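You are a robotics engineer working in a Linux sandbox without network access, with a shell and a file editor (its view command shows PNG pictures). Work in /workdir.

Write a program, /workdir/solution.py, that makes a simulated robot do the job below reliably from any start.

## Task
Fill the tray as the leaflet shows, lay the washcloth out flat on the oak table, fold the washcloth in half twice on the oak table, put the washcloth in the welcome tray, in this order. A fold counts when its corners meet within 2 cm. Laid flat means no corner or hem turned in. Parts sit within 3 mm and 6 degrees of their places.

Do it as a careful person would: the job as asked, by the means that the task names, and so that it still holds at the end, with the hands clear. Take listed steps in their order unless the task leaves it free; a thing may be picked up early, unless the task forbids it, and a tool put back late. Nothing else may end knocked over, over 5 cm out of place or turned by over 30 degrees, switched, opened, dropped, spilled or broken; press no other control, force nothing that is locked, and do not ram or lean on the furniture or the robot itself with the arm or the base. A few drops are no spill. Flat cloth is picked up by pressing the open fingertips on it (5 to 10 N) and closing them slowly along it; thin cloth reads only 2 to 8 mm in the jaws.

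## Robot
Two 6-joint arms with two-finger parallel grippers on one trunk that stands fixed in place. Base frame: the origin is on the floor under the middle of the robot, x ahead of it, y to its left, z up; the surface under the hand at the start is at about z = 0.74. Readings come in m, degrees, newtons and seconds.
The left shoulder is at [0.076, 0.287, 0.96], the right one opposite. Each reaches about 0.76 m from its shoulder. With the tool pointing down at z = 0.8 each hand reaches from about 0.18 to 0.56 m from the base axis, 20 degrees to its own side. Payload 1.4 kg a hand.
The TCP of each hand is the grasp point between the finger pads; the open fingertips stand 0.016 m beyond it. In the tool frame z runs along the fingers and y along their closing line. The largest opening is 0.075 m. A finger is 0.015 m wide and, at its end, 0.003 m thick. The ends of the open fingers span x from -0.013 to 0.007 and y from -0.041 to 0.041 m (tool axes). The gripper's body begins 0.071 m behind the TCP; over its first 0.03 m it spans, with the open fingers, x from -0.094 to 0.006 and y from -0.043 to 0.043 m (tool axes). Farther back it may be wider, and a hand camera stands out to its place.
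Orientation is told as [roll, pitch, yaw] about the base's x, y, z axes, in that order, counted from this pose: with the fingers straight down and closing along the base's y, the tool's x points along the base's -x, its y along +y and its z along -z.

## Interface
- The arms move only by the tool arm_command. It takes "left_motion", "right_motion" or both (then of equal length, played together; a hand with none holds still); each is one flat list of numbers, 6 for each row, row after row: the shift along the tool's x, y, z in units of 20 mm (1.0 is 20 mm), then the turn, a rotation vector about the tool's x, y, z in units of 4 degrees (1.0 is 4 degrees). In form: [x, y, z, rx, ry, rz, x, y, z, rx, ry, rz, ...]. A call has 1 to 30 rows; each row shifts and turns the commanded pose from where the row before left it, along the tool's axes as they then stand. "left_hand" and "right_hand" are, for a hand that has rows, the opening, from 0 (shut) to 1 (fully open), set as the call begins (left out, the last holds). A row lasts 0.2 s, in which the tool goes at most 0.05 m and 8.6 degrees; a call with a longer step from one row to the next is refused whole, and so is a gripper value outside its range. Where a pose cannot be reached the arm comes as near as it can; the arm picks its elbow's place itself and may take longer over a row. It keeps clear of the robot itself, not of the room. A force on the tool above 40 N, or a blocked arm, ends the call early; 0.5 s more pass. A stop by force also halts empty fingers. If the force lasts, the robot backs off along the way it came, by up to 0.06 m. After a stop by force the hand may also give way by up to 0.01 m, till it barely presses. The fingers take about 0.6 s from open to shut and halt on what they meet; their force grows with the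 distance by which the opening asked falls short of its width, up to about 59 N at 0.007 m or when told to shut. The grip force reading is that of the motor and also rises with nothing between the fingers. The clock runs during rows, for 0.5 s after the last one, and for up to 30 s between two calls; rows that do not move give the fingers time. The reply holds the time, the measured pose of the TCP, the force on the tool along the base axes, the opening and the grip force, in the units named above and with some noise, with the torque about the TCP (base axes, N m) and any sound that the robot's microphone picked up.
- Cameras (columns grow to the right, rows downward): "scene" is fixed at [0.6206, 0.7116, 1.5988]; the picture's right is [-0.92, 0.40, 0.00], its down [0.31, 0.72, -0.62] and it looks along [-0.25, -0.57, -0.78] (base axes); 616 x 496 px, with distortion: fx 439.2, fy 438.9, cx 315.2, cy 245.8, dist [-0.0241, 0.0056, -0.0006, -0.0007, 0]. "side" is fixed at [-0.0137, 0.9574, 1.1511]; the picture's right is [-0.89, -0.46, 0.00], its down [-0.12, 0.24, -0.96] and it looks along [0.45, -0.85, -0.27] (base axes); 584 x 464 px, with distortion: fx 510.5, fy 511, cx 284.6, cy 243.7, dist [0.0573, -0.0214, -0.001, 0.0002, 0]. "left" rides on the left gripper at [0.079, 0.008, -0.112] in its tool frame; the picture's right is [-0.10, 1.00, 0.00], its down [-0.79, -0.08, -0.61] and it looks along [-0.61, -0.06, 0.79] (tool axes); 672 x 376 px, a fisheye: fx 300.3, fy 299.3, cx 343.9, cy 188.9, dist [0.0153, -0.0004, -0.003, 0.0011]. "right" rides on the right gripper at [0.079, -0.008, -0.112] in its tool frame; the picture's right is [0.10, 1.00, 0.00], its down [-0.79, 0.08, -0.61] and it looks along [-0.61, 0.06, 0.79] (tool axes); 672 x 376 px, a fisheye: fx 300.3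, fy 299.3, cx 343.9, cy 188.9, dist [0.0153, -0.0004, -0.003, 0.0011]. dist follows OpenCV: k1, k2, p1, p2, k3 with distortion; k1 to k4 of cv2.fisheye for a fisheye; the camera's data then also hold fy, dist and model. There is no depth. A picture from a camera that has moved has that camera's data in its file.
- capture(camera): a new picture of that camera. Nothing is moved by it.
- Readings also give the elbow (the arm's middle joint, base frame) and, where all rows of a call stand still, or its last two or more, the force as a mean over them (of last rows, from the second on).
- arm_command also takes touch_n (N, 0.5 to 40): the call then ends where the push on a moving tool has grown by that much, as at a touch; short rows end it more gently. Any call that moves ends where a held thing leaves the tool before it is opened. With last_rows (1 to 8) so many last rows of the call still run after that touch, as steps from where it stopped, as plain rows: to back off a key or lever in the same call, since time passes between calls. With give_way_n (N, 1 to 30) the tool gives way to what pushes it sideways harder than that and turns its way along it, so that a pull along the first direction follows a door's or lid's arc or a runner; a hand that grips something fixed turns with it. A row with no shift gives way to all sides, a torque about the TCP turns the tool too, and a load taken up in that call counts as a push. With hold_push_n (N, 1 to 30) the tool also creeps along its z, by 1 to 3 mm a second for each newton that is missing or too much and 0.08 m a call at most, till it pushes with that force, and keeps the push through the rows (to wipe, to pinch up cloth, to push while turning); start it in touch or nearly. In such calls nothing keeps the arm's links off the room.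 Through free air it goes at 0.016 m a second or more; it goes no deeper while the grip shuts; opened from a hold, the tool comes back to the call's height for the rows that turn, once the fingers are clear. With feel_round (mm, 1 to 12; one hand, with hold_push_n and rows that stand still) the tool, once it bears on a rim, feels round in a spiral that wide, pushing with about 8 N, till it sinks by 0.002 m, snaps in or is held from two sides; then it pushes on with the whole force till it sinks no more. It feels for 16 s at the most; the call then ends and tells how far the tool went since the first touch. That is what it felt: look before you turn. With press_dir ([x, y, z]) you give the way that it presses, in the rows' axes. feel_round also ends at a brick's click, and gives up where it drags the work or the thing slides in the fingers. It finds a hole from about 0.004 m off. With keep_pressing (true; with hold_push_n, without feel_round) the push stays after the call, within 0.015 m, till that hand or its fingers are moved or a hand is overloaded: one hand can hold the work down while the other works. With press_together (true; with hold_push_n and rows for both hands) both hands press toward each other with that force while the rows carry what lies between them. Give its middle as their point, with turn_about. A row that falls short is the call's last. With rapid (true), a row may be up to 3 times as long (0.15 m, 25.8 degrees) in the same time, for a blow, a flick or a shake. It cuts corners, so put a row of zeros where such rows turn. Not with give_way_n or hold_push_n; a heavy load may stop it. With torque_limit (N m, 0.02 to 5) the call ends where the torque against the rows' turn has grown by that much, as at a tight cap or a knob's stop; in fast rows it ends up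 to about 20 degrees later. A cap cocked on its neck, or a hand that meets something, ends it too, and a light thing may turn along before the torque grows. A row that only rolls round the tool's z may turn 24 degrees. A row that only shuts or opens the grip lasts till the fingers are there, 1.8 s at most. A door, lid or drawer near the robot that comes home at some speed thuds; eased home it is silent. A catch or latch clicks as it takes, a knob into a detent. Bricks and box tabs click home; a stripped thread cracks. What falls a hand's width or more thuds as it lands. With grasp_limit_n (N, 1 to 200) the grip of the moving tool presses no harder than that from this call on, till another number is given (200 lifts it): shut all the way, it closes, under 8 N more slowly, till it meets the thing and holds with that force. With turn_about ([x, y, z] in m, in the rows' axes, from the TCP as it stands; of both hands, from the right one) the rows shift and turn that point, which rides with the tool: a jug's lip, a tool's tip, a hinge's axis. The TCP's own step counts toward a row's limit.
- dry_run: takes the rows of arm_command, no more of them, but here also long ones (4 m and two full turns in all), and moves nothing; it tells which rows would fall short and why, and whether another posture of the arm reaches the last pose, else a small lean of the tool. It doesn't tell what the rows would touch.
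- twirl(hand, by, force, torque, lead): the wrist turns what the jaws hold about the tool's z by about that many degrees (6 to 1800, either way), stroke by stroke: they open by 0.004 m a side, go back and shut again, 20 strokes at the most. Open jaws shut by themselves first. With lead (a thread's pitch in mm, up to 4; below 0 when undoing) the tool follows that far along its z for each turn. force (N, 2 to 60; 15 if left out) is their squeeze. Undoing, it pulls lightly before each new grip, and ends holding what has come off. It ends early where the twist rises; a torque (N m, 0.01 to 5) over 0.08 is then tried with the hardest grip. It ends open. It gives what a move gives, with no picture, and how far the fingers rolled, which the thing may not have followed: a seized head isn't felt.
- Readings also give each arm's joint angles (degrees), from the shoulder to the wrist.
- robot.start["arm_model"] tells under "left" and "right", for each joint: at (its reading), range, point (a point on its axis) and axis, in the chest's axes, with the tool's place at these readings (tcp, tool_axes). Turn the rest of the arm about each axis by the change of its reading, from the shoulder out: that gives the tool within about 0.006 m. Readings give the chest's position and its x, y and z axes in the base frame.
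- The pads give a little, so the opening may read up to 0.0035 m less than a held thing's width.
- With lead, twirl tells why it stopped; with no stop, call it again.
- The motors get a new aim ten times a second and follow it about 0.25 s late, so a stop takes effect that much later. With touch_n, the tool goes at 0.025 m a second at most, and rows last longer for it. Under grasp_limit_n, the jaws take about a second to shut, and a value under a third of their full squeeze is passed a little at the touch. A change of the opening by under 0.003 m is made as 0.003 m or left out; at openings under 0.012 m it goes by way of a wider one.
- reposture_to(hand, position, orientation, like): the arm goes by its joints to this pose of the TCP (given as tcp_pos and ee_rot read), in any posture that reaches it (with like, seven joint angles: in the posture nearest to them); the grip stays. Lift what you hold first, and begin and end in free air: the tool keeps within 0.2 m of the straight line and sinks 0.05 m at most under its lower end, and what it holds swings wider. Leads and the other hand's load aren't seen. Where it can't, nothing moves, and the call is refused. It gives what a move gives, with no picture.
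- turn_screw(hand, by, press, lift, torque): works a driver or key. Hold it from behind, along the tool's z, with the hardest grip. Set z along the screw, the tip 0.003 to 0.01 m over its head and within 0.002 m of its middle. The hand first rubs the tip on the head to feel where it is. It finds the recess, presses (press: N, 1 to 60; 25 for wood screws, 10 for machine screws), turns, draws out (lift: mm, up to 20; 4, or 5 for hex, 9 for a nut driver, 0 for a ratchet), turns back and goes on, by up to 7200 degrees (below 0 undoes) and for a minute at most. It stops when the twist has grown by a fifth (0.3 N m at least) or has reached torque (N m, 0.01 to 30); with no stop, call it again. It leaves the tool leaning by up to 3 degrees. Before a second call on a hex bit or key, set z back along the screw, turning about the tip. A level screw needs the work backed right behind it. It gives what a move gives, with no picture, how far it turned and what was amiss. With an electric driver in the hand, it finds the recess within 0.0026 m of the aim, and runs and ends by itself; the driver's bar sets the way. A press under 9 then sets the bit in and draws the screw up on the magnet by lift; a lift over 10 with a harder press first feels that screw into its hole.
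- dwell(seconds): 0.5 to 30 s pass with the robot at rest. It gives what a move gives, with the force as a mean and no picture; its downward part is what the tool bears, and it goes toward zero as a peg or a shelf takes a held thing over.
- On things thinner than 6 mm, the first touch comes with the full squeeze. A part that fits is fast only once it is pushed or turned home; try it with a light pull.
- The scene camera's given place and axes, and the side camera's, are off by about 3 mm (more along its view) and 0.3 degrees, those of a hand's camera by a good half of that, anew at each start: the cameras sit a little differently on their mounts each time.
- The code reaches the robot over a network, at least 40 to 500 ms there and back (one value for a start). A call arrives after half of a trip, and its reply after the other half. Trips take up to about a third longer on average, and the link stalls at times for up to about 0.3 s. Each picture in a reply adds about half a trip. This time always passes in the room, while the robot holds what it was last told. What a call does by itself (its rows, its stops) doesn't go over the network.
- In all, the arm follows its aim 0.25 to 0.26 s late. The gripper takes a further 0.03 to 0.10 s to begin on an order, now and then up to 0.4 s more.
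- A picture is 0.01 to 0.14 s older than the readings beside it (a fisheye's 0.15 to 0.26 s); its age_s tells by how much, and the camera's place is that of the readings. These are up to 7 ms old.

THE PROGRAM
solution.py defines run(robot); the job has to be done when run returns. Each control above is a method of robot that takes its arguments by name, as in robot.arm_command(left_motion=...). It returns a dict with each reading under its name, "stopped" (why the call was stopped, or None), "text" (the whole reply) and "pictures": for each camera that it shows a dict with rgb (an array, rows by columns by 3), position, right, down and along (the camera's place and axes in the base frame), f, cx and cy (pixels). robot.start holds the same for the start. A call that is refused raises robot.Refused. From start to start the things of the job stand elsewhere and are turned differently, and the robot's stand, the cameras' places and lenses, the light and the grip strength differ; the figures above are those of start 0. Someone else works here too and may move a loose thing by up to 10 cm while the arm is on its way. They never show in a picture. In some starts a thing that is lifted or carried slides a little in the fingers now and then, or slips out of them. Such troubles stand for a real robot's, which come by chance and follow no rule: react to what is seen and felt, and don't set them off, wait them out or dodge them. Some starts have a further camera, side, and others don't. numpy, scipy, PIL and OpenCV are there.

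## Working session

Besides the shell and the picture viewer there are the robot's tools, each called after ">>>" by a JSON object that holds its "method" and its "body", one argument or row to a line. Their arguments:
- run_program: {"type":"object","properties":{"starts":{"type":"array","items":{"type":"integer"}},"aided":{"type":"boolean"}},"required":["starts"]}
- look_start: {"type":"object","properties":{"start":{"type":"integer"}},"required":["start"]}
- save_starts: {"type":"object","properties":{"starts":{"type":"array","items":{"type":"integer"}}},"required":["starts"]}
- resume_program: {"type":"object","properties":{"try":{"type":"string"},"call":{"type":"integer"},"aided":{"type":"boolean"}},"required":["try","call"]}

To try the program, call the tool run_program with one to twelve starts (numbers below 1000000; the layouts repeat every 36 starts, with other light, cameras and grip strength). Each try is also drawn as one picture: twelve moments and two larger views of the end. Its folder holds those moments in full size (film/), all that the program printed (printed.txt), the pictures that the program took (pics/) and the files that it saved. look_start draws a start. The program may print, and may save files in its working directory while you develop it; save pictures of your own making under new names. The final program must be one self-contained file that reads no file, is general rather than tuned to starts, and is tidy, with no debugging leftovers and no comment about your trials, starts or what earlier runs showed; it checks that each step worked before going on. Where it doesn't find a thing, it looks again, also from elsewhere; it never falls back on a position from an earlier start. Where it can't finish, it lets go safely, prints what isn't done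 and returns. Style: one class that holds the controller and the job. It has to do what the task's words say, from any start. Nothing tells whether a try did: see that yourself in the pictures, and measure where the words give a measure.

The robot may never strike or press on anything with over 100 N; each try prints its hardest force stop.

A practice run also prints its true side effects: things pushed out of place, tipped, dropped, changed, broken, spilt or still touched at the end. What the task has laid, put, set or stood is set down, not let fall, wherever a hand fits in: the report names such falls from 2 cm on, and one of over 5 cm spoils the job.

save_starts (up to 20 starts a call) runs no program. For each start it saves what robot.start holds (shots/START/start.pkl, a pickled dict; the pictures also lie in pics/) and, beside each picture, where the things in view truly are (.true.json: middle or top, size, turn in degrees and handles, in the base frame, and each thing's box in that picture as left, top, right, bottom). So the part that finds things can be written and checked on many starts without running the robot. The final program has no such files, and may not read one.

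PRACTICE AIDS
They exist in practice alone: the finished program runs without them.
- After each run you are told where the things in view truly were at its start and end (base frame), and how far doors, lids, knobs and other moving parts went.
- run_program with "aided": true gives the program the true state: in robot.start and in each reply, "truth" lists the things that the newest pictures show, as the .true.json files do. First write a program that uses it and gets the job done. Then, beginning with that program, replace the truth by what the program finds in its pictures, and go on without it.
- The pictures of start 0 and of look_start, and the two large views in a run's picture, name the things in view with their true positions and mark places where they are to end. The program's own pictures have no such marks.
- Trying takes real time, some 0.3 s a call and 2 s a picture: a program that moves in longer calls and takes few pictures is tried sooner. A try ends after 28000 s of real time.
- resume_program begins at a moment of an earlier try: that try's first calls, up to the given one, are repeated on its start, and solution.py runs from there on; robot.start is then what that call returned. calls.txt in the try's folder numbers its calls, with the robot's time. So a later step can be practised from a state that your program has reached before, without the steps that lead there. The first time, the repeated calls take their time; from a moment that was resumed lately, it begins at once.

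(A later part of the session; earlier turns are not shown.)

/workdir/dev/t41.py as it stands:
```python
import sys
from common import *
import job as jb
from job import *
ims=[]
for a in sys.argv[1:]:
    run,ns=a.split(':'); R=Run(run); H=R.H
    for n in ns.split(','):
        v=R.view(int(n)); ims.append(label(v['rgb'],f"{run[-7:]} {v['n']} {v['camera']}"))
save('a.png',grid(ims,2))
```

>>> {"method": "run_program", "body": {
  "starts": [0,1,4,7,8,9,12,17,19,28,34,5],
  "aided": true
}}

```text
start 0: the program ran to its end; ended at 314 s after 114 calls; force stops 0; side effects: none; picture: runs/023_start0/film.png
truly, at the start (base frame, m): monoi flask middle [0.43, -0.341, 0.779], turned -104.0 degrees; lotion flask middle [0.261, -0.349, 0.779], turned 59.0 degrees; bath salts flask middle [0.318, -0.346, 0.779], turned 75.0 degrees; guest soap middle [0.608, -0.24, 0.752], turned -160.0 degrees; bud vase middle [0.591, -0.013, 0.764], turned -142.0 degrees; tiare flower middle [0.58, -0.112, 0.751], turned 138.0 degrees; washcloth middle [0.373, 0.149, 0.758], its own corners [[0.385, 0.245, 0.743], [0.411, 0.144, 0.743], [0.427, -0.003, 0.754], [0.255, 0.192, 0.743]], 38% lying open; oak table top [0.525, 0.375, 0.74], turned -90.0 degrees; welcome tray top [0.333, -0.175, 0.746], turned -90.0 degrees; welcome tray middle [0.38, -0.175, 0.751], turned -90.0 degrees; flower block middle [0.575, 0.055, 0.754], turned -90.0 degrees
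truly, at the end (base frame, m): monoi flask middle [0.43, -0.341, 0.779], turned -104.0 degrees; lotion flask middle [0.261, -0.349, 0.779], turned 59.0 degrees; bath salts flask middle [0.318, -0.346, 0.779], turned 75.0 degrees; guest soap middle [0.608, -0.24, 0.752], turned -160.0 degrees; bud vase middle [0.591, -0.013, 0.764], turned -142.0 degrees; tiare flower middle [0.58, -0.112, 0.751], turned 138.0 degrees; washcloth middle [0.374, 0.131, 0.743], its own corners [[0.513, -0.015, 0.743], [0.228, -0.018, 0.745], [0.225, 0.271, 0.744], [0.513, 0.282, 0.749]], 96% lying open; oak table top [0.525, 0.375, 0.74], turned -90.0 degrees; welcome tray top [0.333, -0.175, 0.746], turned -90.0 degrees; flower block middle [0.575, 0.055, 0.754], turned -90.0 degrees; orange t-shirt middle [0.412, 0.599, 0.766], its own corners (two of the hem, then the upper outer ends) [[0.43, 0.591, 0.741], [0.396, 0.65, 0.741], [0.374, 0.686, 0.745], [0.479, 0.526, 0.741]], the middle of its top edge [0.412, 0.714, 0.741], 24% lying open; welcome tray middle [0.38, -0.175, 0.751], turned -90.0 degrees
flat 0.96 t 306.2
Traceback (most recent call last):
  File "solution.py", line 2257, in run
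  File "solution.py", line 2281, in experiment
  File "solution.py", line 2003, in fold_over
  File "solution.py", line 1818, in hover
  File "solution.py", line 744, in travel
RuntimeError: no free way for the right arm
cpu 79.9 t 313.7 calls 114

start 1: the program ran to its end; ended at 528 s after 173 calls; force stops 0; side effects: none; picture: runs/023_start1/film.png
truly, at the start (base frame, m): monoi flask middle [0.455, -0.381, 0.779], turned 1.0 degrees; lotion flask middle [0.398, -0.388, 0.779], turned -7.0 degrees; bath salts flask middle [0.281, -0.31, 0.779], turned -104.0 degrees; guest soap middle [0.535, -0.388, 0.752], turned -165.0 degrees; bud vase middle [0.626, -0.401, 0.764], turned -44.0 degrees; tiare flower middle [0.675, 0.135, 0.751], turned -84.0 degrees; washcloth middle [0.449, 0.02, 0.758], its own corners [[0.414, 0.113, 0.743], [0.476, 0.035, 0.743], [0.573, -0.05, 0.743], [0.416, 0.014, 0.768]], 33% lying open; oak table top [0.625, 0.325, 0.74], turned -90.0 degrees; welcome tray top [0.433, -0.225, 0.746], turned -90.0 degrees
truly, at the end (base frame, m): monoi flask middle [0.455, -0.381, 0.779], turned 1.0 degrees; lotion flask middle [0.398, -0.388, 0.779], turned -7.0 degrees; bath salts flask middle [0.281, -0.31, 0.779], turned -104.0 degrees; guest soap middle [0.535, -0.388, 0.752], turned -165.0 degrees; bud vase middle [0.626, -0.401, 0.764], turned -44.0 degrees; tiare flower middle [0.675, 0.135, 0.751], turned -84.0 degrees; washcloth middle [0.391, 0.015, 0.752], its own corners [[0.319, 0.21, 0.76], [0.31, -0.065, 0.743], [0.466, -0.061, 0.743], [0.295, -0.071, 0.743]], 43% lying open; oak table top [0.625, 0.325, 0.74], turned -90.0 degrees; welcome tray top [0.433, -0.225, 0.746], turned -90.0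 degrees; welcome tray middle [0.48, -0.225, 0.751], turned -90.0 degrees; flower block middle [0.675, 0.005, 0.754], turned -90.0 degrees; orange t-shirt middle [0.512, 0.549, 0.766], its own corners (two of the hem, then the upper outer ends) [[0.53, 0.541, 0.741], [0.496, 0.599, 0.741], [0.474, 0.636, 0.745], [0.579, 0.476, 0.741]], the middle of its top edge [0.512, 0.664, 0.741], 24% lying open
Traceback (most recent call last):
  File "solution.py", line 2257, in run
  File "solution.py", line 2278, in experiment
  File "solution.py", line 1990, in flatten
RuntimeError: the washcloth does not lie flat
cpu 84.5 t 527.3 calls 173

start 4: the program ran to its end; ended at 284 s after 119 calls; force stops 0; side effects: none; picture: runs/023_start4/film.png
truly, at the start (base frame, m): monoi flask middle [0.482, -0.322, 0.779], turned -116.0 degrees; lotion flask middle [0.284, -0.327, 0.779], turned 47.0 degrees; bath salts flask middle [0.586, -0.181, 0.779], turned -97.0 degrees; guest soap middle [0.6, -0.246, 0.752], turned 117.0 degrees; bud vase middle [0.61, -0.025, 0.764], turned 6.0 degrees; tiare flower middle [0.448, 0.105, 0.751], turned 158.0 degrees; washcloth middle [0.33, 0.167, 0.76], its own corners [[0.326, 0.258, 0.743], [0.362, 0.157, 0.743], [0.404, 0.041, 0.743], [0.211, 0.188, 0.743]], 34% lying open; oak table top [0.525, 0.375, 0.74], turned -90.0 degrees; welcome tray top [0.333, -0.175, 0.746], turned -90.0 degrees; flower block middle [0.575, 0.055, 0.754], turned -90.0 degrees; welcome tray middle [0.38, -0.175, 0.751], turned -90.0 degrees
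truly, at the end (base frame, m): monoi flask middle [0.482, -0.322, 0.779], turned -116.0 degrees; lotion flask middle [0.284, -0.327, 0.779], turned 47.0 degrees; bath salts flask middle [0.586, -0.181, 0.779], turned -97.0 degrees; guest soap middle [0.6, -0.246, 0.752], turned 117.0 degrees; bud vase middle [0.61, -0.025, 0.764], turned 6.0 degrees; tiare flower middle [0.483, 0.074, 0.751], turned -55.0 degrees; washcloth middle [0.371, 0.135, 0.757], its own corners [[0.331, 0.257, 0.743], [0.421, 0.137, 0.743], [0.467, 0.015, 0.743], [0.227, 0.12, 0.743]], 44% lying open; oak table top [0.525, 0.375, 0.74], turned -90.0 degrees; welcome tray top [0.333, -0.175, 0.746], turned -90.0 degrees; flower block middle [0.575, 0.055, 0.754], turned -90.0 degrees; welcome tray middle [0.38, -0.175, 0.751], turned -90.0 degrees; leaflet middle [0.759, -0.051, 0.873], turned -89.0 degrees
Traceback (most recent call last):
  File "solution.py", line 2257, in run
  File "solution.py", line 2278, in experiment
  File "solution.py", line 1990, in flatten
RuntimeError: the washcloth does not lie flat
cpu 80.9 t 283.9 calls 119

start 7: the program ran to its end; ended at 453 s after 174 calls; force stops 0; side effects: none; picture: runs/023_start7/film.png
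truly, at the start (base frame, m): monoi flask middle [0.418, -0.475, 0.779], turned 124.0 degrees; lotion flask middle [0.335, -0.492, 0.779], turned 41.0 degrees; bath salts flask middle [0.207, -0.476, 0.779], turned 10.0 degrees; guest soap middle [0.583, -0.286, 0.752], turned 68.0 degrees; bud vase middle [0.463, -0.084, 0.764], turned -96.0 degrees; tiare flower middle [0.527, 0.096, 0.751], turned 52.0 degrees; washcloth middle [0.313, 0.0, 0.763], its own corners [[0.324, 0.094, 0.743], [0.338, -0.008, 0.743], [0.389, -0.053, 0.759], [0.219, 0.063, 0.745]], 24% lying open; oak table top [0.525, 0.225, 0.74], turned -90.0 degrees; welcome tray top [0.333, -0.325, 0.746], turned -90.0 degrees; welcome tray middle [0.38, -0.325, 0.751], turned -90.0 degrees; flower block middle [0.575, -0.095, 0.754], turned -90.0 degrees
truly, at the end (base frame, m): monoi flask middle [0.418, -0.475, 0.779], turned 124.0 degrees; lotion flask middle [0.335, -0.492, 0.779], turned 41.0 degrees; bath salts flask middle [0.207, -0.476, 0.779], turned 10.0 degrees; guest soap middle [0.583, -0.286, 0.752], turned 68.0 degrees; bud vase middle [0.527, -0.195, 0.764], turned -124.0 degrees; tiare flower middle [0.499, 0.115, 0.751], turned 175.0 degrees; washcloth middle [0.325, 0.0, 0.747], its own corners [[0.357, -0.078, 0.743], [0.251, 0.185, 0.745], [0.491, 0.074, 0.748], [0.345, -0.097, 0.743]], 65% lying open; oak table top [0.525, 0.225, 0.74], turned -90.0 degrees; welcome tray top [0.333, -0.325, 0.746], turned -90.0 degrees; welcome tray middle [0.38, -0.325, 0.751], turned -90.0 degrees; orange t-shirt middle [0.412, 0.449, 0.766], its own corners (two of the hem, then the upper outer ends) [[0.43, 0.441, 0.741], [0.396, 0.5, 0.741], [0.374, 0.536, 0.745], [0.479, 0.376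, 0.741]], the middle of its top edge [0.412, 0.564, 0.741], 24% lying open; flower block middle [0.575, -0.095, 0.754], turned -90.0 degrees
Traceback (most recent call last):
  File "solution.py", line 2257, in run
  File "solution.py", line 2278, in experiment
  File "solution.py", line 1990, in flatten
RuntimeError: the washcloth does not lie flat
cpu 82.2 t 453.2 calls 174

start 8: the program ran to its end; ended at 468 s after 173 calls; force stops 0; side effects: none; picture: runs/023_start8/film.png
truly, at the start (base frame, m): monoi flask middle [0.472, -0.442, 0.779], turned 16.0 degrees; lotion flask middle [0.346, -0.471, 0.779], turned 74.0 degrees; bath salts flask middle [0.276, -0.444, 0.779], turned -56.0 degrees; guest soap middle [0.658, -0.44, 0.752], turned -83.0 degrees; bud vase middle [0.571, -0.329, 0.764], turned -10.0 degrees; tiare flower middle [0.508, -0.021, 0.751], turned -173.0 degrees; washcloth middle [0.312, -0.011, 0.76], its own corners [[0.323, 0.085, 0.743], [0.355, -0.013, 0.743], [0.377, -0.137, 0.771], [0.192, 0.027, 0.743]], 35% lying open; oak table top [0.525, 0.275, 0.74], turned -90.0 degrees; welcome tray top [0.333, -0.275, 0.746], turned -90.0 degrees; flower block middle [0.575, -0.045, 0.754], turned -90.0 degrees; welcome tray middle [0.38, -0.275, 0.751], turned -90.0 degrees
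truly, at the end (base frame, m): monoi flask middle [0.472, -0.442, 0.779], turned 16.0 degrees; lotion flask middle [0.346, -0.471, 0.779], turned 74.0 degrees; bath salts flask middle [0.276, -0.444, 0.779], turned -56.0 degrees; guest soap middle [0.658, -0.44, 0.752], turned -83.0 degrees; bud vase middle [0.571, -0.329, 0.764], turned -10.0 degrees; tiare flower middle [0.329, -0.01, 0.751], turned -127.0 degrees; washcloth middle [0.381, 0.018, 0.747], its own corners [[0.509, -0.139, 0.745], [0.227, -0.102, 0.743], [0.237, 0.157, 0.753], [0.528, 0.156, 0.743]], 91% lying open; oak table top [0.525, 0.275, 0.74], turned -90.0 degrees; welcome tray top [0.333, -0.275, 0.746], turned -90.0 degrees; welcome tray middle [0.38, -0.275, 0.751], turned -90.0 degrees; flower block middle [0.575, -0.045, 0.754], turned -90.0 degrees; orange t-shirt middle [0.412, 0.499, 0.766], its own corners (two of the hem, then the upper outer ends) [[0.43, 0.491, 0.741], [0.396, 0.55, 0.741], [0.374, 0.586, 0.745], [0.479, 0.426, 0.741]], the middle of its top edge [0.412, 0.614, 0.741], 24% lying open
Traceback (most recent call last):
  File "solution.py", line 2257, in run
  File "solution.py", line 2278, in experiment
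  File "solution.py", line 1990, in flatten
RuntimeError: the washcloth does not lie flat
cpu 83.3 t 467.9 calls 173

start 9: the program ran to its end; ended at 462 s after 169 calls; force stops 0; side effects: none; picture: runs/023_start9/film.png
truly, at the start (base frame, m): monoi flask middle [0.438, -0.39, 0.779], turned -59.0 degrees; lotion flask middle [0.285, -0.366, 0.779], turned -159.0 degrees; bath salts flask middle [0.384, -0.42, 0.779], turned 166.0 degrees; guest soap middle [0.578, -0.205, 0.752], turned -10.0 degrees; bud vase middle [0.39, -0.075, 0.764], turned 167.0 degrees; tiare flower middle [0.531, -0.039, 0.751], turned -173.0 degrees; washcloth middle [0.335, 0.091, 0.763], its own corners [[0.311, 0.172, 0.743], [0.364, 0.09, 0.743], [0.448, 0.018, 0.747], [0.216, 0.107, 0.752]], 23% lying open; oak table top [0.525, 0.325, 0.74], turned -90.0 degrees; welcome tray top [0.333, -0.225, 0.746], turned -90.0 degrees; welcome tray middle [0.38, -0.225, 0.751], turned -90.0 degrees; flower block middle [0.575, 0.005, 0.754], turned -90.0 degrees
truly, at the end (base frame, m): monoi flask middle [0.438, -0.39, 0.779], turned -59.0 degrees; lotion flask middle [0.285, -0.366, 0.779], turned -159.0 degrees; bath salts flask middle [0.384, -0.42, 0.779], turned 166.0 degrees; guest soap middle [0.578, -0.205, 0.752], turned -10.0 degrees; bud vase middle [0.39, -0.075, 0.764], turned 167.0 degrees; tiare flower middle [0.455, -0.076, 0.751], turned -10.0 degrees; washcloth middle [0.375, 0.064, 0.745], its own corners [[0.288, 0.206, 0.743], [0.528, 0.201, 0.746], [0.513, -0.08, 0.754], [0.223, -0.078, 0.743]], 89% lying open; oak table top [0.525, 0.325, 0.74], turned -90.0 degrees; welcome tray top [0.333, -0.225, 0.746], turned -90.0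 degrees; flower block middle [0.575, 0.005, 0.754], turned -90.0 degrees; welcome tray middle [0.38, -0.225, 0.751], turned -90.0 degrees; leaflet middle [0.742, -0.206, 0.873], turned -94.0 degrees; orange t-shirt middle [0.412, 0.549, 0.766], its own corners (two of the hem, then the upper outer ends) [[0.43, 0.541, 0.741], [0.396, 0.6, 0.741], [0.374, 0.636, 0.745], [0.479, 0.476, 0.741]], the middle of its top edge [0.412, 0.664, 0.741], 24% lying open
Traceback (most recent call last):
  File "solution.py", line 2257, in run
  File "solution.py", line 2278, in experiment
  File "solution.py", line 1990, in flatten
RuntimeError: the washcloth does not lie flat
cpu 84.5 t 462.3 calls 169

start 12: the program did not end by itself; ended at 114 s after 44 calls; force stops 0; side effects: none; picture: runs/023_start12/film.png
truly, at the start (base frame, m): monoi flask middle [0.389, -0.305, 0.779], turned -141.0 degrees; lotion flask middle [0.259, -0.265, 0.779], turned 72.0 degrees; bath salts flask middle [0.322, -0.304, 0.779], turned -97.0 degrees; guest soap middle [0.648, -0.25, 0.752], turned -68.0 degrees; bud vase middle [0.641, -0.039, 0.764], turned 138.0 degrees; tiare flower middle [0.607, 0.055, 0.751], turned 80.0 degrees; washcloth middle [0.421, 0.178, 0.758], its own corners [[0.395, 0.275, 0.743], [0.454, 0.191, 0.743], [0.534, 0.079, 0.768], [0.299, 0.177, 0.743]], 35% lying open; oak table top [0.575, 0.425, 0.74], turned -90.0 degrees; welcome tray top [0.383, -0.125, 0.746], turned -90.0 degrees; welcome tray middle [0.43, -0.125, 0.751], turned -90.0 degrees
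truly, at the end (base frame, m): monoi flask middle [0.389, -0.305, 0.779], turned -141.0 degrees; lotion flask middle [0.259, -0.265, 0.779], turned 72.0 degrees; bath salts flask middle [0.322, -0.304, 0.779], turned -97.0 degrees; guest soap middle [0.648, -0.25, 0.752], turned -68.0 degrees; bud vase middle [0.641, -0.039, 0.764], turned 138.0 degrees; tiare flower middle [0.607, 0.055, 0.751], turned 80.0 degrees; washcloth middle [0.421, 0.178, 0.758], its own corners [[0.395, 0.275, 0.743], [0.454, 0.191, 0.743], [0.534, 0.079, 0.768], [0.299, 0.177, 0.743]], 35% lying open; oak table top [0.575, 0.425, 0.74], turned -90.0 degrees; welcome tray top [0.383, -0.125, 0.746], turned -90.0 degrees; welcome tray middle [0.43, -0.125, 0.751], turned -90.0 degrees; flower block middle [0.625, 0.105, 0.754], turned -90.0 degrees; leaflet middle [0.807, -0.067, 0.873], turned -89.0 degrees

start 17: the program ran to its end; ended at 463 s after 177 calls; force stops 0; side effects: none; picture: runs/023_start17/film.png
truly, at the start (base frame, m): monoi flask middle [0.579, -0.193, 0.779], turned 50.0 degrees; lotion flask middle [0.238, -0.337, 0.779], turned 94.0 degrees; bath salts flask middle [0.526, -0.335, 0.779], turned 87.0 degrees; guest soap middle [0.435, -0.325, 0.752], turned 42.0 degrees; bud vase middle [0.576, -0.28, 0.764], turned -15.0 degrees; tiare flower middle [0.54, 0.001, 0.751], turned -44.0 degrees; washcloth middle [0.31, 0.102, 0.757], its own corners [[0.272, 0.199, 0.743], [0.342, 0.12, 0.743], [0.435, 0.008, 0.743], [0.185, 0.052, 0.743]], 39% lying open; oak table top [0.525, 0.375, 0.74], turned -90.0 degrees; welcome tray top [0.333, -0.175, 0.746], turned -90.0 degrees; flower block middle [0.575, 0.055, 0.754], turned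 -90.0 degrees; welcome tray middle [0.38, -0.175, 0.751], turned -90.0 degrees
truly, at the end (base frame, m): monoi flask middle [0.579, -0.193, 0.779], turned 50.0 degrees; lotion flask middle [0.238, -0.337, 0.779], turned 94.0 degrees; bath salts flask middle [0.526, -0.335, 0.779], turned 87.0 degrees; guest soap middle [0.435, -0.325, 0.752], turned 42.0 degrees; bud vase middle [0.576, -0.28, 0.764], turned -15.0 degrees; tiare flower middle [0.599, 0.019, 0.751], turned 33.0 degrees; washcloth middle [0.365, 0.104, 0.743], its own corners [[0.505, 0.248, 0.743], [0.5, -0.049, 0.743], [0.209, -0.028, 0.743], [0.223, 0.253, 0.748]], 95% lying open; oak table top [0.525, 0.375, 0.74], turned -90.0 degrees; welcome tray top [0.333, -0.175, 0.746], turned -90.0 degrees; welcome tray middle [0.38, -0.175, 0.751], turned -90.0 degrees; flower block middle [0.575, 0.055, 0.754], turned -90.0 degrees; orange t-shirt middle [0.412, 0.599, 0.766], its own corners (two of the hem, then the upper outer ends) [[0.43, 0.591, 0.741], [0.396, 0.65, 0.741], [0.374, 0.686, 0.745], [0.479, 0.526, 0.741]], the middle of its top edge [0.412, 0.714, 0.741], 24% lying open
Traceback (most recent call last):
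  File "solution.py", line 2257, in run
  File "solution.py", line 2278, in experiment
  File "solution.py", line 1990, in flatten
RuntimeError: the washcloth does not lie flat
cpu 87.1 t 462.8 calls 177

start 19: the program ran to its end; ended at 470 s after 174 calls; force stops 0; side effects: none; picture: runs/023_start19/film.png
truly, at the start (base frame, m): monoi flask middle [0.664, -0.312, 0.779], turned 22.0 degrees; lotion flask middle [0.275, -0.351, 0.779], turned 57.0 degrees; bath salts flask middle [0.357, -0.331, 0.779], turned 105.0 degrees; guest soap middle [0.496, -0.353, 0.752], turned 153.0 degrees; bud vase middle [0.574, -0.184, 0.764], turned 83.0 degrees; tiare flower middle [0.496, -0.015, 0.751], turned -79.0 degrees; washcloth middle [0.379, 0.179, 0.762], its own corners [[0.394, 0.265, 0.743], [0.398, 0.164, 0.743], [0.447, 0.071, 0.745], [0.307, 0.245, 0.756]], 25% lying open; oak table top [0.525, 0.375, 0.74], turned -90.0 degrees; welcome tray top [0.333, -0.175, 0.746], turned -90.0 degrees; flower block middle [0.575, 0.055, 0.754], turned -90.0 degrees; welcome tray middle [0.38, -0.175, 0.751], turned -90.0 degrees
truly, at the end (base frame, m): monoi flask middle [0.664, -0.312, 0.779], turned 22.0 degrees; lotion flask middle [0.275, -0.351, 0.779], turned 57.0 degrees; bath salts flask middle [0.357, -0.331, 0.779], turned 105.0 degrees; guest soap middle [0.496, -0.353, 0.752], turned 153.0 degrees; bud vase middle [0.574, -0.184, 0.764], turned 83.0 degrees; tiare flower middle [0.512, 0.021, 0.751], turned 46.0 degrees; washcloth middle [0.379, 0.108, 0.747], its own corners [[0.24, 0.256, 0.76], [0.229, -0.025, 0.752], [0.518, -0.022, 0.744], [0.521, 0.25, 0.743]], 90% lying open; oak table top [0.525, 0.375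, 0.74], turned -90.0 degrees; welcome tray top [0.331, -0.17, 0.746], turned -91.0 degrees; welcome tray middle [0.378, -0.171, 0.751], turned -91.0 degrees; flower block middle [0.575, 0.055, 0.754], turned -90.0 degrees; orange t-shirt middle [0.412, 0.599, 0.766], its own corners (two of the hem, then the upper outer ends) [[0.43, 0.591, 0.741], [0.396, 0.65, 0.741], [0.374, 0.686, 0.745], [0.479, 0.526, 0.741]], the middle of its top edge [0.412, 0.714, 0.741], 24% lying open
Traceback (most recent call last):
  File "solution.py", line 2257, in run
  File "solution.py", line 2278, in experiment
  File "solution.py", line 1990, in flatten
RuntimeError: the washcloth does not lie flat
cpu 85.2 t 470.1 calls 174

start 28: the program ran to its end; ended at 371 s after 156 calls; force stops 0; side effects: none; picture: runs/023_start28/film.png
truly, at the start (base frame, m): monoi flask middle [0.355, -0.467, 0.779], turned -126.0 degrees; lotion flask middle [0.473, -0.441, 0.779], turned 93.0 degrees; bath salts flask middle [0.548, -0.459, 0.779], turned 92.0 degrees; guest soap middle [0.705, -0.415, 0.752], turned -77.0 degrees; bud vase middle [0.598, -0.061, 0.764], turned 26.0 degrees; tiare flower middle [0.692, -0.011, 0.751], turned -49.0 degrees; washcloth middle [0.417, -0.03, 0.76], its own corners [[0.384, 0.06, 0.743], [0.455, -0.017, 0.744], [0.53, -0.137, 0.76], [0.304, -0.04, 0.743]], 35% lying open; oak table top [0.625, 0.275, 0.74], turned -90.0 degrees; welcome tray top [0.433, -0.275, 0.746], turned -90.0 degrees; welcome tray middle [0.48, -0.275, 0.751], turned -90.0 degrees
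truly, at the end (base frame, m): monoi flask middle [0.355, -0.467, 0.779], turned -126.0 degrees; lotion flask middle [0.473, -0.441, 0.779], turned 93.0 degrees; bath salts flask middle [0.548, -0.459, 0.779], turned 92.0 degrees; guest soap middle [0.705, -0.415, 0.752], turned -77.0 degrees; bud vase middle [0.598, -0.061, 0.764], turned 26.0 degrees; tiare flower middle [0.681, -0.012, 0.751], turned -42.0 degrees; washcloth middle [0.43, -0.271, 0.76], its own corners [[0.465, -0.185, 0.749], [0.489, -0.196, 0.771], [0.489, -0.182, 0.76], [0.478, -0.192, 0.755]], 27% lying open; oak table top [0.625, 0.275, 0.74], turned -90.0 degrees; welcome tray top [0.433, -0.275, 0.746], turned -90.0 degrees; welcome tray middle [0.48, -0.275, 0.751], turned -90.0 degrees; flower block middle [0.648, 0.003, 0.754], turned -71.0 degrees; leaflet middle [0.853, -0.206, 0.873], turned -90.0 degrees; orange t-shirt middle [0.512, 0.499, 0.766], its own corners (two of the hem, then the upper outer ends) [[0.53, 0.491, 0.741], [0.496, 0.549, 0.741], [0.474, 0.586, 0.745], [0.579, 0.426, 0.741]], the middle of its top edge [0.512, 0.614, 0.741], 24% lying open
flat 0.95 t 243.4
fold1 [ 4 14]
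fold2 [10 13 15 17 24 25]
stowed [12 14 15 15 24 26]
cpu 74.9 t 369.4 calls 156

start 34: the program ran to its end; ended at 448 s after 166 calls; force stops 0; side effects: none; picture: runs/023_start34/film.png
truly, at the start (base frame, m): monoi flask middle [0.479, -0.466, 0.779], turned -12.0 degrees; lotion flask middle [0.283, -0.438, 0.779], turned -149.0 degrees; bath salts flask middle [0.342, -0.415, 0.779], turned -97.0 degrees; guest soap middle [0.606, -0.442, 0.752], turned 31.0 degrees; bud vase middle [0.646, -0.318, 0.764], turned -63.0 degrees; tiare flower middle [0.647, -0.25, 0.751], turned -142.0 degrees; washcloth middle [0.349, 0.058, 0.761], its own corners [[0.364, 0.147, 0.743], [0.37, 0.046, 0.743], [0.421, -0.054, 0.743], [0.283, 0.127, 0.753]], 26% lying open; oak table top [0.575, 0.275, 0.74], turned -90.0 degrees; welcome tray top [0.383, -0.275, 0.746], turned -90.0 degrees; welcome tray middle [0.43, -0.275, 0.751], turned -90.0 degrees; flower block middle [0.625, -0.045, 0.754], turned -90.0 degrees
truly, at the end (base frame, m): monoi flask middle [0.479, -0.466, 0.779], turned -12.0 degrees; lotion flask middle [0.283, -0.438, 0.779], turned -149.0 degrees; bath salts flask middle [0.342, -0.415, 0.779], turned -97.0 degrees; guest soap middle [0.606, -0.442, 0.752], turned 31.0 degrees; bud vase middle [0.646, -0.318, 0.764], turned -63.0 degrees; tiare flower middle [0.647, -0.25, 0.751], turned -142.0 degrees; washcloth middle [0.409, 0.023, 0.744], its own corners [[0.249, -0.107, 0.746], [0.27, 0.166, 0.758], [0.553, 0.163, 0.743], [0.538, -0.133, 0.746]], 93% lying open; oak table top [0.575, 0.275, 0.74], turned -90.0 degrees; welcome tray top [0.383, -0.275, 0.746], turned -90.0 degrees; welcome tray middle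 [0.43, -0.275, 0.751], turned -90.0 degrees; flower block middle [0.625, -0.045, 0.754], turned -90.0 degrees; orange t-shirt middle [0.462, 0.499, 0.766], its own corners (two of the hem, then the upper outer ends) [[0.48, 0.491, 0.741], [0.446, 0.549, 0.741], [0.424, 0.586, 0.745], [0.529, 0.426, 0.741]], the middle of its top edge [0.462, 0.614, 0.741], 24% lying open
Traceback (most recent call last):
  File "solution.py", line 2257, in run
  File "solution.py", line 2278, in experiment
  File "solution.py", line 1990, in flatten
RuntimeError: the washcloth does not lie flat
cpu 88.0 t 448.1 calls 166

start 5: the program ran to its end; ended at 277 s after 115 calls; force stops 0; side effects: face cloth is still touched; picture: runs/023_start5/film.png
truly, at the start (base frame, m): monoi flask middle [0.403, -0.437, 0.779], turned 129.0 degrees; lotion flask middle [0.49, -0.491, 0.779], turned 2.0 degrees; bath salts flask middle [0.331, -0.432, 0.779], turned -39.0 degrees; guest soap middle [0.68, -0.304, 0.752], turned 71.0 degrees; bud vase middle [0.564, -0.43, 0.764], turned -63.0 degrees; tiare flower middle [0.55, 0.136, 0.751], turned 125.0 degrees; washcloth middle [0.429, 0.045, 0.757], its own corners [[0.389, 0.137, 0.743], [0.462, 0.064, 0.743], [0.546, -0.052, 0.784], [0.302, 0.02, 0.743]], 38% lying open; oak table top [0.625, 0.275, 0.74], turned -90.0 degrees; welcome tray top [0.433, -0.275, 0.746], turned -90.0 degrees; welcome tray middle [0.48, -0.275, 0.751], turned -90.0 degrees
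truly, at the end (base frame, m): monoi flask middle [0.403, -0.437, 0.779], turned 129.0 degrees; lotion flask middle [0.49, -0.491, 0.779], turned 2.0 degrees; bath salts flask middle [0.331, -0.432, 0.779], turned -39.0 degrees; guest soap middle [0.68, -0.304, 0.752], turned 71.0 degrees; bud vase middle [0.564, -0.43, 0.764], turned -63.0 degrees; tiare flower middle [0.55, 0.136, 0.751], turned 125.0 degrees; washcloth middle [0.429, 0.047, 0.757], its own corners [[0.389, 0.137, 0.743], [0.463, 0.065, 0.743], [0.554, -0.048, 0.76], [0.308, 0.026, 0.757]], 34% lying open; oak table top [0.625, 0.275, 0.74], turned -90.0 degrees; welcome tray top [0.433, -0.275, 0.746], turned -90.0 degrees; flower block middle [0.675, -0.045, 0.754], turned -90.0 degrees; welcome tray middle [0.48, -0.275, 0.751], turned -90.0 degrees; leaflet middle [0.832, -0.182, 0.873], turned -89.0 degrees
.py", line 351, in lines
RuntimeError: a straight move is beyond the right arm

During handling of the above exception, another exception occurred:

Traceback (most recent call last):
  File "solution.py", line 2257, in run
  File "solution.py", line 2278, in experiment
  File "solution.py", line 1989, in flatten
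  File "solution.py", line 1866, in abandon_cloth
  File "solution.py", line 357, in glide
  File "solution.py", line 351, in lines
RuntimeError: a straight move is beyond the right arm
cpu 79.5 t 277.4 calls 115
```

```bash
cd /workdir/runs; ls 023_start12; tail -5 023_start12/printed.txt; tail -3 023_start12/calls.txt | cut -c1-300; cat 023_start12/notes.txt | cut -c1-200; for s in 0 1 4 5 7 28; do echo "== $s"; cat 023_start$s/notes.txt | cut -c1-170; done; cd ../dev; python3 cv.py 023_start0,023_start8,023_start9,023_start17,023_start19,023_start34
```

```text
calls.txt
film
film.png
notes.txt
pics
printed.txt
solution.py
42 108.0 s capture
43 114.0 s arm_command
44 114.2 s capture
[37 t=80] edge 0.228 -0.2033 [0.4045 0.1659 0.74  ]
== 0
[37 t=91] edge 0.166 -0.2023 [0.3735 0.1115 0.74  ]
[42 t=100] seen False open 0.38 area 0.3626 [[379, 241, 3], [404, 140, 3], [418, -7, 14], [248, 190, 3]]
[42 t=100] hems 1.4/1.8 3.5/3.5 4.8/3.2 5.6/3.9 6.2/6.4 7.1/3.8
[42 t=100] spread -1 [250. 187. -48. -60.] [417. -10. 135.  45.]
[51 t=134] pinched [5.2, 4.0]
[55 t=144] taut 0.2522
[67 t=173] seen False open 0.94 area 0.9136 [[509, 261, 3], [506, -35, 3], [225, -29, 24], [223, 257, 3]]
[67 t=173] hems 1.0/5.2 1.3/1.6 1.5/4.0 2.0/2.4 9.2/2.0 9.2/5.1
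[67 t=173] spread -1 [224. 253. -24. -30.] [228. -26.  45.  45.]
[75 t=194] pinched [4.4, 4.0]
[78 t=202] taut 0.2433
[88 t=229] seen False open 0.93 area 0.8983 [[513, 258, 3], [497, -37, 3], [216, -11, 13], [229, 260, 7]]
[88 t=229] hems 1.5/3.7 1.5/2.4 1.7/4.9 1.9/1.5 9.8/5.4 10.2/5.6
[88 t=229] spread -1 [214. -12.  45. -30.] [498. -34. 130.  45.]
[97 t=256] pinched [4.4, 4.0]
[100 t=265] taut 0.2347
[113 t=306] seen True open 0.96 area 0.9367 [[504, -20, 3], [219, -19, 5], [219, 270, 4], [508, 277, 9]]
== 1
[37 t=98] edge 0.276 -0.203 [0.4525 0.0642 0.74  ]
[46 t=127] seen False open 0.33 area 0.31 [[415, 113, 3], [476, 34, 3], [573, -51, 3], [416, 14, 28]]
[46 t=127] hems 3.5/5.1 4.0/6.5 5.0/3.9 6.1/5.6 7.9/4.9 8.0/99.0
[46 t=127] spread 1 [426. 150.  78.  15.] [570. -51.  13. -45.]
[54 t=153] pinched [7.0, 6.7]
[60 t=168] taut 0.3031
[68 t=189] seen False open 0.45 area 0.421 [[640, 253, 3], [409, 102, 8], [590, -103, 6], [416, 124, 8]]
[68 t=189] hems 2.4/2.7 2.8/5.1 5.2/6.5 5.4/6.6 5.9/6.0 9.4/4.9
[68 t=189] spread -1 [411. 102.  12. -45.] [591. -98.  77.  15.]
[76 t=217] pinched [7.0, 3.7]
[79 t=226] taut 0.2466
[92 t=269] seen False open 0.49 area 0.4715 [[581, 254, 7], [302, 201, 5], [320, -77, 16], [315, 202, 9]]
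[92 t=269] hems 2.0/0.1 1.7/4.8 4.8/4.8 10.3/1.7 13.4/8.4 13.8/5.6
[92 t=269] spread -1 [305. 198. -37. -45.] [322. -72.  63.  45.]
[100 t=293] pinched [4.8, 4.1000000000000005]
[103 t=301] taut 0.2451
[113 t=332] seen False open 0.5 area 0.4763 [[580, 251, 8], [307, 194, 3], [320, -81, 15], [310, 200, 8]]
[113 t=332] hems 1.8/4.5 2.3/0.1 4.7/4.8 10.1/1.7 13.7/5.6 13.9/8.5
[113 t=332] spread -1 [311. 195. -40. -45.] [321. -86.  63.  45.]
[121 t=359] pinched [5.2, 5.2]
[124 t=367] taut 0.2452
[137 t=413] seen False open 0.5 area 0.4774 [[579, 252, 14], [311, 194, 3], [315, -78, 17], [311, 202, 6]]
[137 t=413] hems 2.2/0.1 3.3/3.9 4.9/4.7 10.9/1.6 13.6/8.5 14.1/5.6
[137 t=413] spread -1 [312. 199. -48. -45.] [313. -78.  58.  45.]
[145 t=436] pinched [7.0, 3.7]
[148 t=444] taut 0.2392
[159 t=481] seen False open 0.5 area 0.4785 [[567, 256, 16], [303, 186, 3], [316, -81, 16], [298, 197, 4]]
[159 t=481] hems 2.3/4.2 3.5/0.1 4.6/4.6 10.4/1.6 13.3/5.6 13.9/7.7
[159 t=481] spread -1 [ 568.  251. -112.  -15.] [300. 195. -54.  30.]
[167 t=504] pinched [3.3, 7.8]
[169 t=512] taut 0.2243
== 4
[37 t=79] edge 0.182 -0.2018 [0.3735 0.1174 0.74  ]
[42 t=86] seen False open 0.34 area 0.3243 [[330, 261, 3], [366, 159, 3], [408, 43, 3], [215, 191, 3]]
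[42 t=86] hems 1.8/99.0 3.2/3.7 5.5/3.2 6.9/7.0 7.0/3.7 11.1/0.7
[42 t=86] nudge [ 0.0859 -0.042   0.    ]
[49 t=110] pinched [3.5]
[58 t=130] seen False open 0.44 area 0.429 [[335, 260, 3], [425, 139, 3], [471, 17, 3], [231, 123, 3]]
[58 t=130] hems 3.3/3.8 4.0/4.7 4.4/2.6 6.0/5.5 6.1/4.0 9.9/1.1
[58 t=130] spread -1 [234. 123.  -2. -45.] [483.  14. 104.   0.]
[63 t=146] the washcloth's corner is not where it was
[74 t=174] seen False open 0.44 area 0.4264 [[335, 260, 3], [425, 139, 3], [471, 17, 3], [231, 123, 3]]
[74 t=174] hems 3.0/4.1 3.8/4.6 4.6/3.0 6.2/5.5 6.6/3.9 10.0/1.4
[74 t=174] spread -1 [235. 121.   1. -45.] [481.  16. 107.  -0.]
[78 t=185] the washcloth's corner is not where it was
[86 t=205] seen False open 0.44 area 0.4361 [[335, 260, 3], [425, 139, 3], [471, 17, 3], [231, 123, 3]]
[86 t=205] hems 3.0/3.8 4.9/4.8 5.2/2.5 5.8/4.1 6.5/5.3 10.9/1.4
[86 t=205] spread -1 [236. 121.   0. -45.] [488.  16. 107.   0.]
[90 t=216] the washcloth's corner is not where it was
[101 t=243] seen False open 0.44 area 0.4287 [[335, 260, 3], [425, 139, 3], [471, 17, 3], [231, 123, 3]]
[101 t=243] hems 3.6/4.1 4.7/2.6 5.6/4.5 6.0/5.5 7.2/3.8 10.5/1.2
[101 t=243] spread -1 [234. 123.  13. -30.] [477.  14. 121.  15.]
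[105 t=256] the washcloth's corner is not where it was
[113 t=271] seen False open 0.44 area 0.4341 [[335, 260, 3], [425, 139, 3], [471, 17, 3], [231, 123, 3]]
[113 t=271] hems 3.2/3.8 3.8/4.8 4.4/2.6 5.7/4.1 5.8/5.4 10.0/1.4
[113 t=271] spread -1 [234. 123.  -2. -45.] [489.  14. 106.   0.]
[117 t=280] the washcloth's corner is not where it was
== 5
[37 t=73] edge 0.284 -0.204 [0.4605 0.03   0.74  ]
[43 t=101] seen False open 0.38 area 0.377 [[394, 138, 3], [468, 66, 3], [552, -50, 44], [308, 20, 3]]
[43 t=101] hems 3.6/3.0 3.9/6.6 4.7/5.6 5.7/1.9 6.7/3.2 10.6/1.8
[43 t=101] spread -1 [311.  20.  -4. -45.] [559. -72.  98.  15.]
[47 t=111] the washcloth's corner is not where it was
[56 t=127] seen False open 0.38 area 0.3756 [[394, 138, 3], [468, 66, 3], [552, -50, 44], [308, 20, 3]]
[56 t=127] hems 2.0/4.1 3.0/5.5 4.5/4.4 5.8/2.0 6.2/3.2 9.1/2.5
[56 t=127] spread -1 [312.  22.  -2. -45.] [552. -49. 104. -15.]
[60 t=136] the washcloth's corner is not where it was
[69 t=158] seen False open 0.38 area 0.3835 [[394, 138, 3], [468, 66, 3], [552, -50, 44], [308, 20, 3]]
[69 t=158] hems 2.3/2.9 3.5/5.5 4.5/4.4 6.0/99.0 6.7/99.0 9.1/1.4
[69 t=158] spread -1 [313.  20. -14. -60.] [560. -73. 140.  30.]
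[73 t=171] the washcloth's corner is not where it was
[82 t=190] seen False open 0.38 area 0.3668 [[394, 138, 3], [468, 66, 3], [552, -50, 44], [308, 20, 3]]
[82 t=190] hems 2.4/3.8 3.4/6.3 4.2/5.0 5.6/99.0 5.1/2.5 9.5/1.4
[82 t=190] spread -1 [311.  20.   1. -45.] [568. -64.  83. -15.]
[86 t=200] the washcloth's corner is not where it was
[94 t=218] seen False open 0.38 area 0.3959 [[394, 138, 3], [468, 66, 3], [552, -50, 44], [308, 20, 3]]
[94 t=218] hems 3.1/5.4 3.5/5.6 4.3/4.4 6.4/2.0 7.2/3.2 9.6/2.9
[94 t=218] spread -1 [313.  22.  -1. -45.] [568. -55. 105. -15.]
[98 t=231] the washcloth's corner is not where it was
[107 t=253] seen False open 0.38 area 0.3824 [[394, 138, 3], [468, 66, 3], [552, -50, 44], [308, 20, 3]]
[107 t=253] hems 1.9/3.8 4.3/5.6 5.3/4.4 6.5/2.0 7.1/99.0 9.5/2.4
[107 t=253] spread -1 [311.  20. -17. -60.] [560. -61. 147.  30.]
[115 t=277] pinched [3.7, 6.3]
[115 t=277] a straight move is beyond the right arm
== 7
[37 t=69] edge 0.166 -0.2025 [0.3735 0.03   0.74  ]
[42 t=92] seen False open 0.24 area 0.2249 [[312, 94, 3], [326, -8, 3], [377, -53, 19], [207, 62, 5]]
[42 t=92] hems 4.6/99.0 5.1/99.0 5.3/99.0 5.8/5.3 6.0/5.4 6.1/4.5
[42 t=92] nudge [0.1089 0.0224 0.    ]
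[49 t=138] pinched [7.4]
[57 t=155] seen False open 0.3 area 0.2839 [[427, 124, 3], [430, 8, 3], [464, -37, 16], [270, 56, 3]]
[57 t=155] hems 3.8/99.0 5.0/1.6 5.4/99.0 5.3/5.9 5.3/2.3 6.2/99.0
[57 t=155] spread -1 [440. 144. -94. -45.] [298. -25.  52.  45.]
[65 t=176] pinched [6.2, 5.1000000000000005]
[68 t=183] taut 0.2121
[81 t=221] seen False open 0.69 area 0.6793 [[227, 144, 3], [443, 174, 3], [432, -118, 15], [264, -25, 3]]
[81 t=221] hems 3.2/3.2 4.0/5.6 4.3/6.0 4.6/5.5 4.9/99.0 5.6/1.8
[81 t=221] spread 1 [442. 170.  49.  45.] [452. -83. -14. -45.]
[89 t=240] pinched [4.2, 27.7]
[100 t=258] taut 0.4253
[111 t=286] seen False open 0.46 area 0.4462 [[308, 214, 3], [534, 244, 5], [297, 197, 2], [245, 195, 3]]
[111 t=286] hems 4.1/10.7 4.8/6.7 6.0/6.9 7.5/8.4 7.4/99.0 10.3/5.6
[111 t=286] spread -1 [ 533.  246. -116.   -0.] [235. 322.  92. 128.]
[119 t=310] pinched [4.2, 4.3]
[123 t=320] taut 0.2618
[133 t=344] seen False open 0.72 area 0.694 [[352, -59, 3], [234, 180, 3], [503, 56, 6], [362, -146, 3]]
[133 t=344] hems 1.9/6.1 2.6/0.5 3.5/4.5 6.8/5.3 8.3/99.0 9.1/0.3
[133 t=344] spread -1 [236. 175. -63. -45.] [ 243. -109.   20.   45.]
[142 t=369] pinched [3.8, 8.6]
[146 t=378] taut 0.2687
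[156 t=401] seen False open 0.67 area 0.649 [[348, -80, 3], [222, 169, 4], [487, 59, 6], [309, -130, 4]]
[156 t=401] hems 2.4/6.8 3.2/0.9 3.8/4.7 6.5/5.7 7.2/0.7 12.7/1.6
[156 t=401] spread -1 [222. 167. -36. -45.] [ 233. -144.   50.   45.]
[165 t=426] pinched [8.200000000000001, 7.5]
[170 t=436] taut 0.2868
== 28
[37 t=74] edge 0.284 -0.2017 [0.4605 0.03   0.74  ]
[46 t=113] seen False open 0.35 area 0.3364 [[386, 66, 3], [458, -10, 4], [534, -130, 20], [307, -35, 3]]
[46 t=113] hems 2.0/3.5 2.8/4.9 4.8/3.4 7.0/99.0 7.4/99.0 10.6/2.3
[46 t=113] spread -1 [308. -34. -16. -45.] [ 531. -126.  124.    0.]
[55 t=140] pinched [4.0, 4.0]
[59 t=151] taut 0.2376
[72 t=187] seen False open 0.94 area 0.9338 [[590, 180, 3], [589, -111, 31], [309, -115, 4], [304, 166, 4]]
[72 t=187] hems 0.9/4.7 1.1/0.1 1.7/4.7 3.4/6.5 4.4/7.2 4.4/4.9
[72 t=187] spread -1 [302. 168. -41. -45.] [ 310. -115.   47.   45.]
[80 t=203] pinched [3.0, 4.6]
[84 t=211] taut 0.2671
[95 t=243] seen True open 0.95 area 0.9309 [[611, 164, 3], [592, -125, 19], [305, -113, 6], [318, 172, 3]]
[103 t=261] pinched [4.0, 4.0]
[104 t=261] pinched open 0.92 area  [[591, 164, 3], [575, -129, 3], [321, -112, 17], [337, 171, 23]]
[106 t=265] far corner left [0.5232 0.1688 0.744 ]
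[107 t=265] far corner right [ 0.5082 -0.1305  0.744 ]
[109 t=268] over open 0.5 area  [[523, 165, 3], [508, -129, 3], [467, -120, 18], [489, 159, 24]]
[118 t=293] fold1 (np.float64(0.07515334506578328), np.float64(0.14990185921316362)) open 0.51 area 0.4836 [[523, 164, 3], [508, -129, 3], [512, -127, 18], [534, 155, 17]
[126 t=314] pinched [6.6]
[127 t=314] pinched open 0.47 area  [[519, 160, 3], [495, -132, 3], [503, -134, 11], [529, 151, 17]]
[129 t=319] far corner [0.5347 0.1596 0.748 ]
[131 t=322] over open 0.24 area  [[519, 160, 3], [513, 97, 44], [524, 101, 47], [530, 151, 15]]
[136 t=331] fold2 (np.float64(0.07977610905251001), np.float64(0.0803374890863813)) open 0.27 area 0.2582 [[519, 160, 3], [533, 141, 24], [543, 155, 15], [531, 151, 10]]
[144 t=350] pinched [12.200000000000001]
[145 t=350] pinched open 0.21 area  [[511, 144, 3], [525, 130, 25], [535, 141, 15], [523, 136, 9]]
[148 t=359] in open 0.22 area  [[474, -198, 9], [498, -210, 31], [498, -196, 21], [487, -205, 15]]
[155 t=369] stowed (np.float64(0.07918326565971842), np.float64(0.07930547651927736)) open 0.27 area 0.2535 [[470, -178, 9], [494, -189, 31], [494, -175, 20], [483, -185,
```

View /workdir/v/a.png

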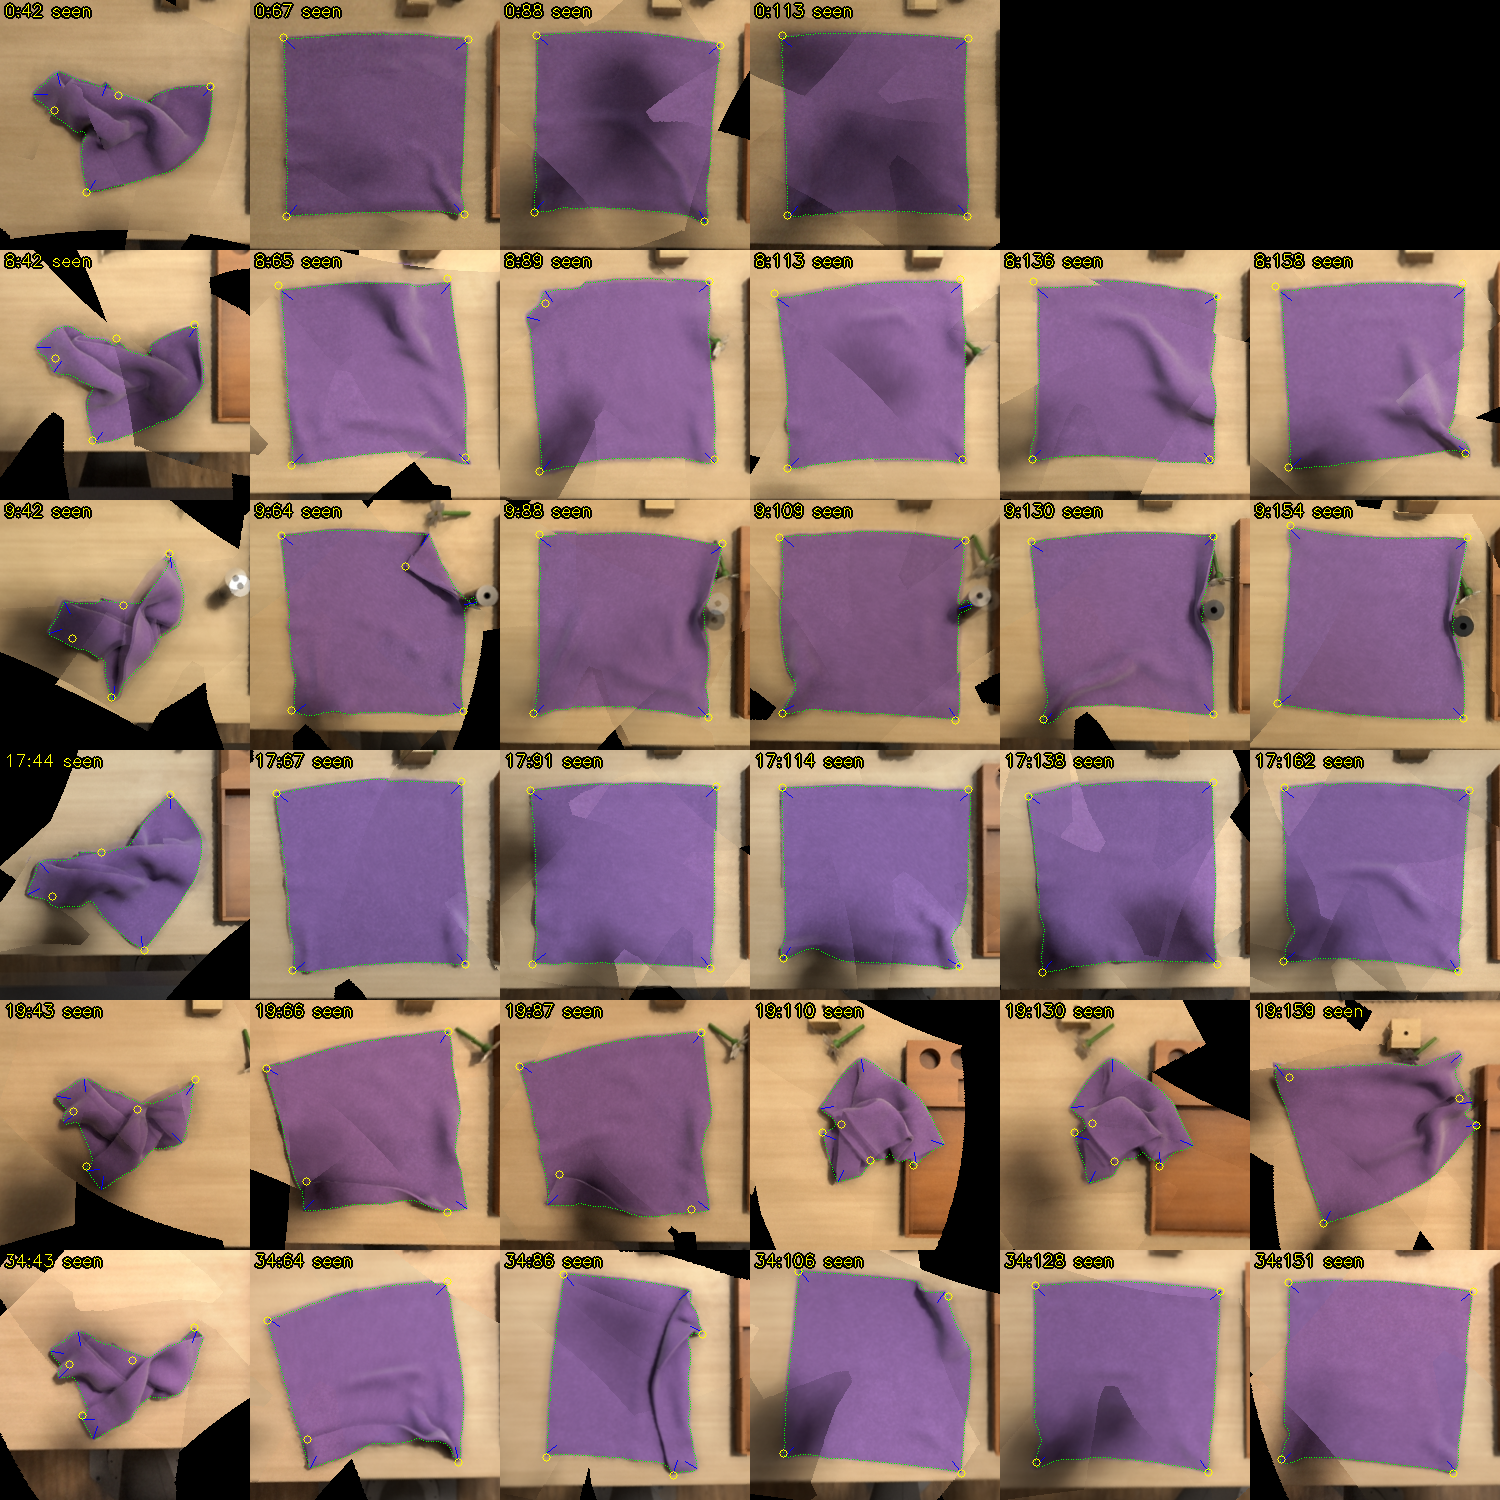

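```bash
free -m; cat /sys/fs/cgroup/memory.max /sys/fs/cgroup/memory.peak /sys/fs/cgroup/memory.events 2>/dev/null; dmesg 2>/dev/null | tail -5; ps aux --sort=-rss | head -5; df -h /workdir /tmp | cat; du -sh /workdir/runs; cd /workdir/dev; python3 t41.py 023_start4:61,62 023_start5:46,47
```

```text
               total        used        free      shared  buff/cache   available
Mem:            3987         378        3601          13         261        3608
Swap:              0           0           0
USER       PID %CPU %MEM    VSZ   RSS TTY      STAT START   TIME COMMAND
root         1  0.5  0.3  66468 13868 ?        S<Ll 18:32   1:30 /process_api --firecracker-init --addr 0.0.0.0:2024 --max-ws-buffer-size 32768 --block-local-connections --log-vsock-port 5002 --control-vsock-port 5001 --listen-vsock-port 2024 --tcp-readiness-only --auth-required
agent    29374  0.0  0.1   7112  4192 ?        R    23:16   0:00 ps aux --sort=-rss
agent      446  0.0  0.0   5988  3480 ?        Ss   18:32   0:00 bash /dev/fd/3
Filesystem      Size  Used Avail Use% Mounted on
/dev/vda        252G  3.8G   78G   5% /
/dev/vda        252G  3.8G   78G   5% /
2.2G	/workdir/runs
```

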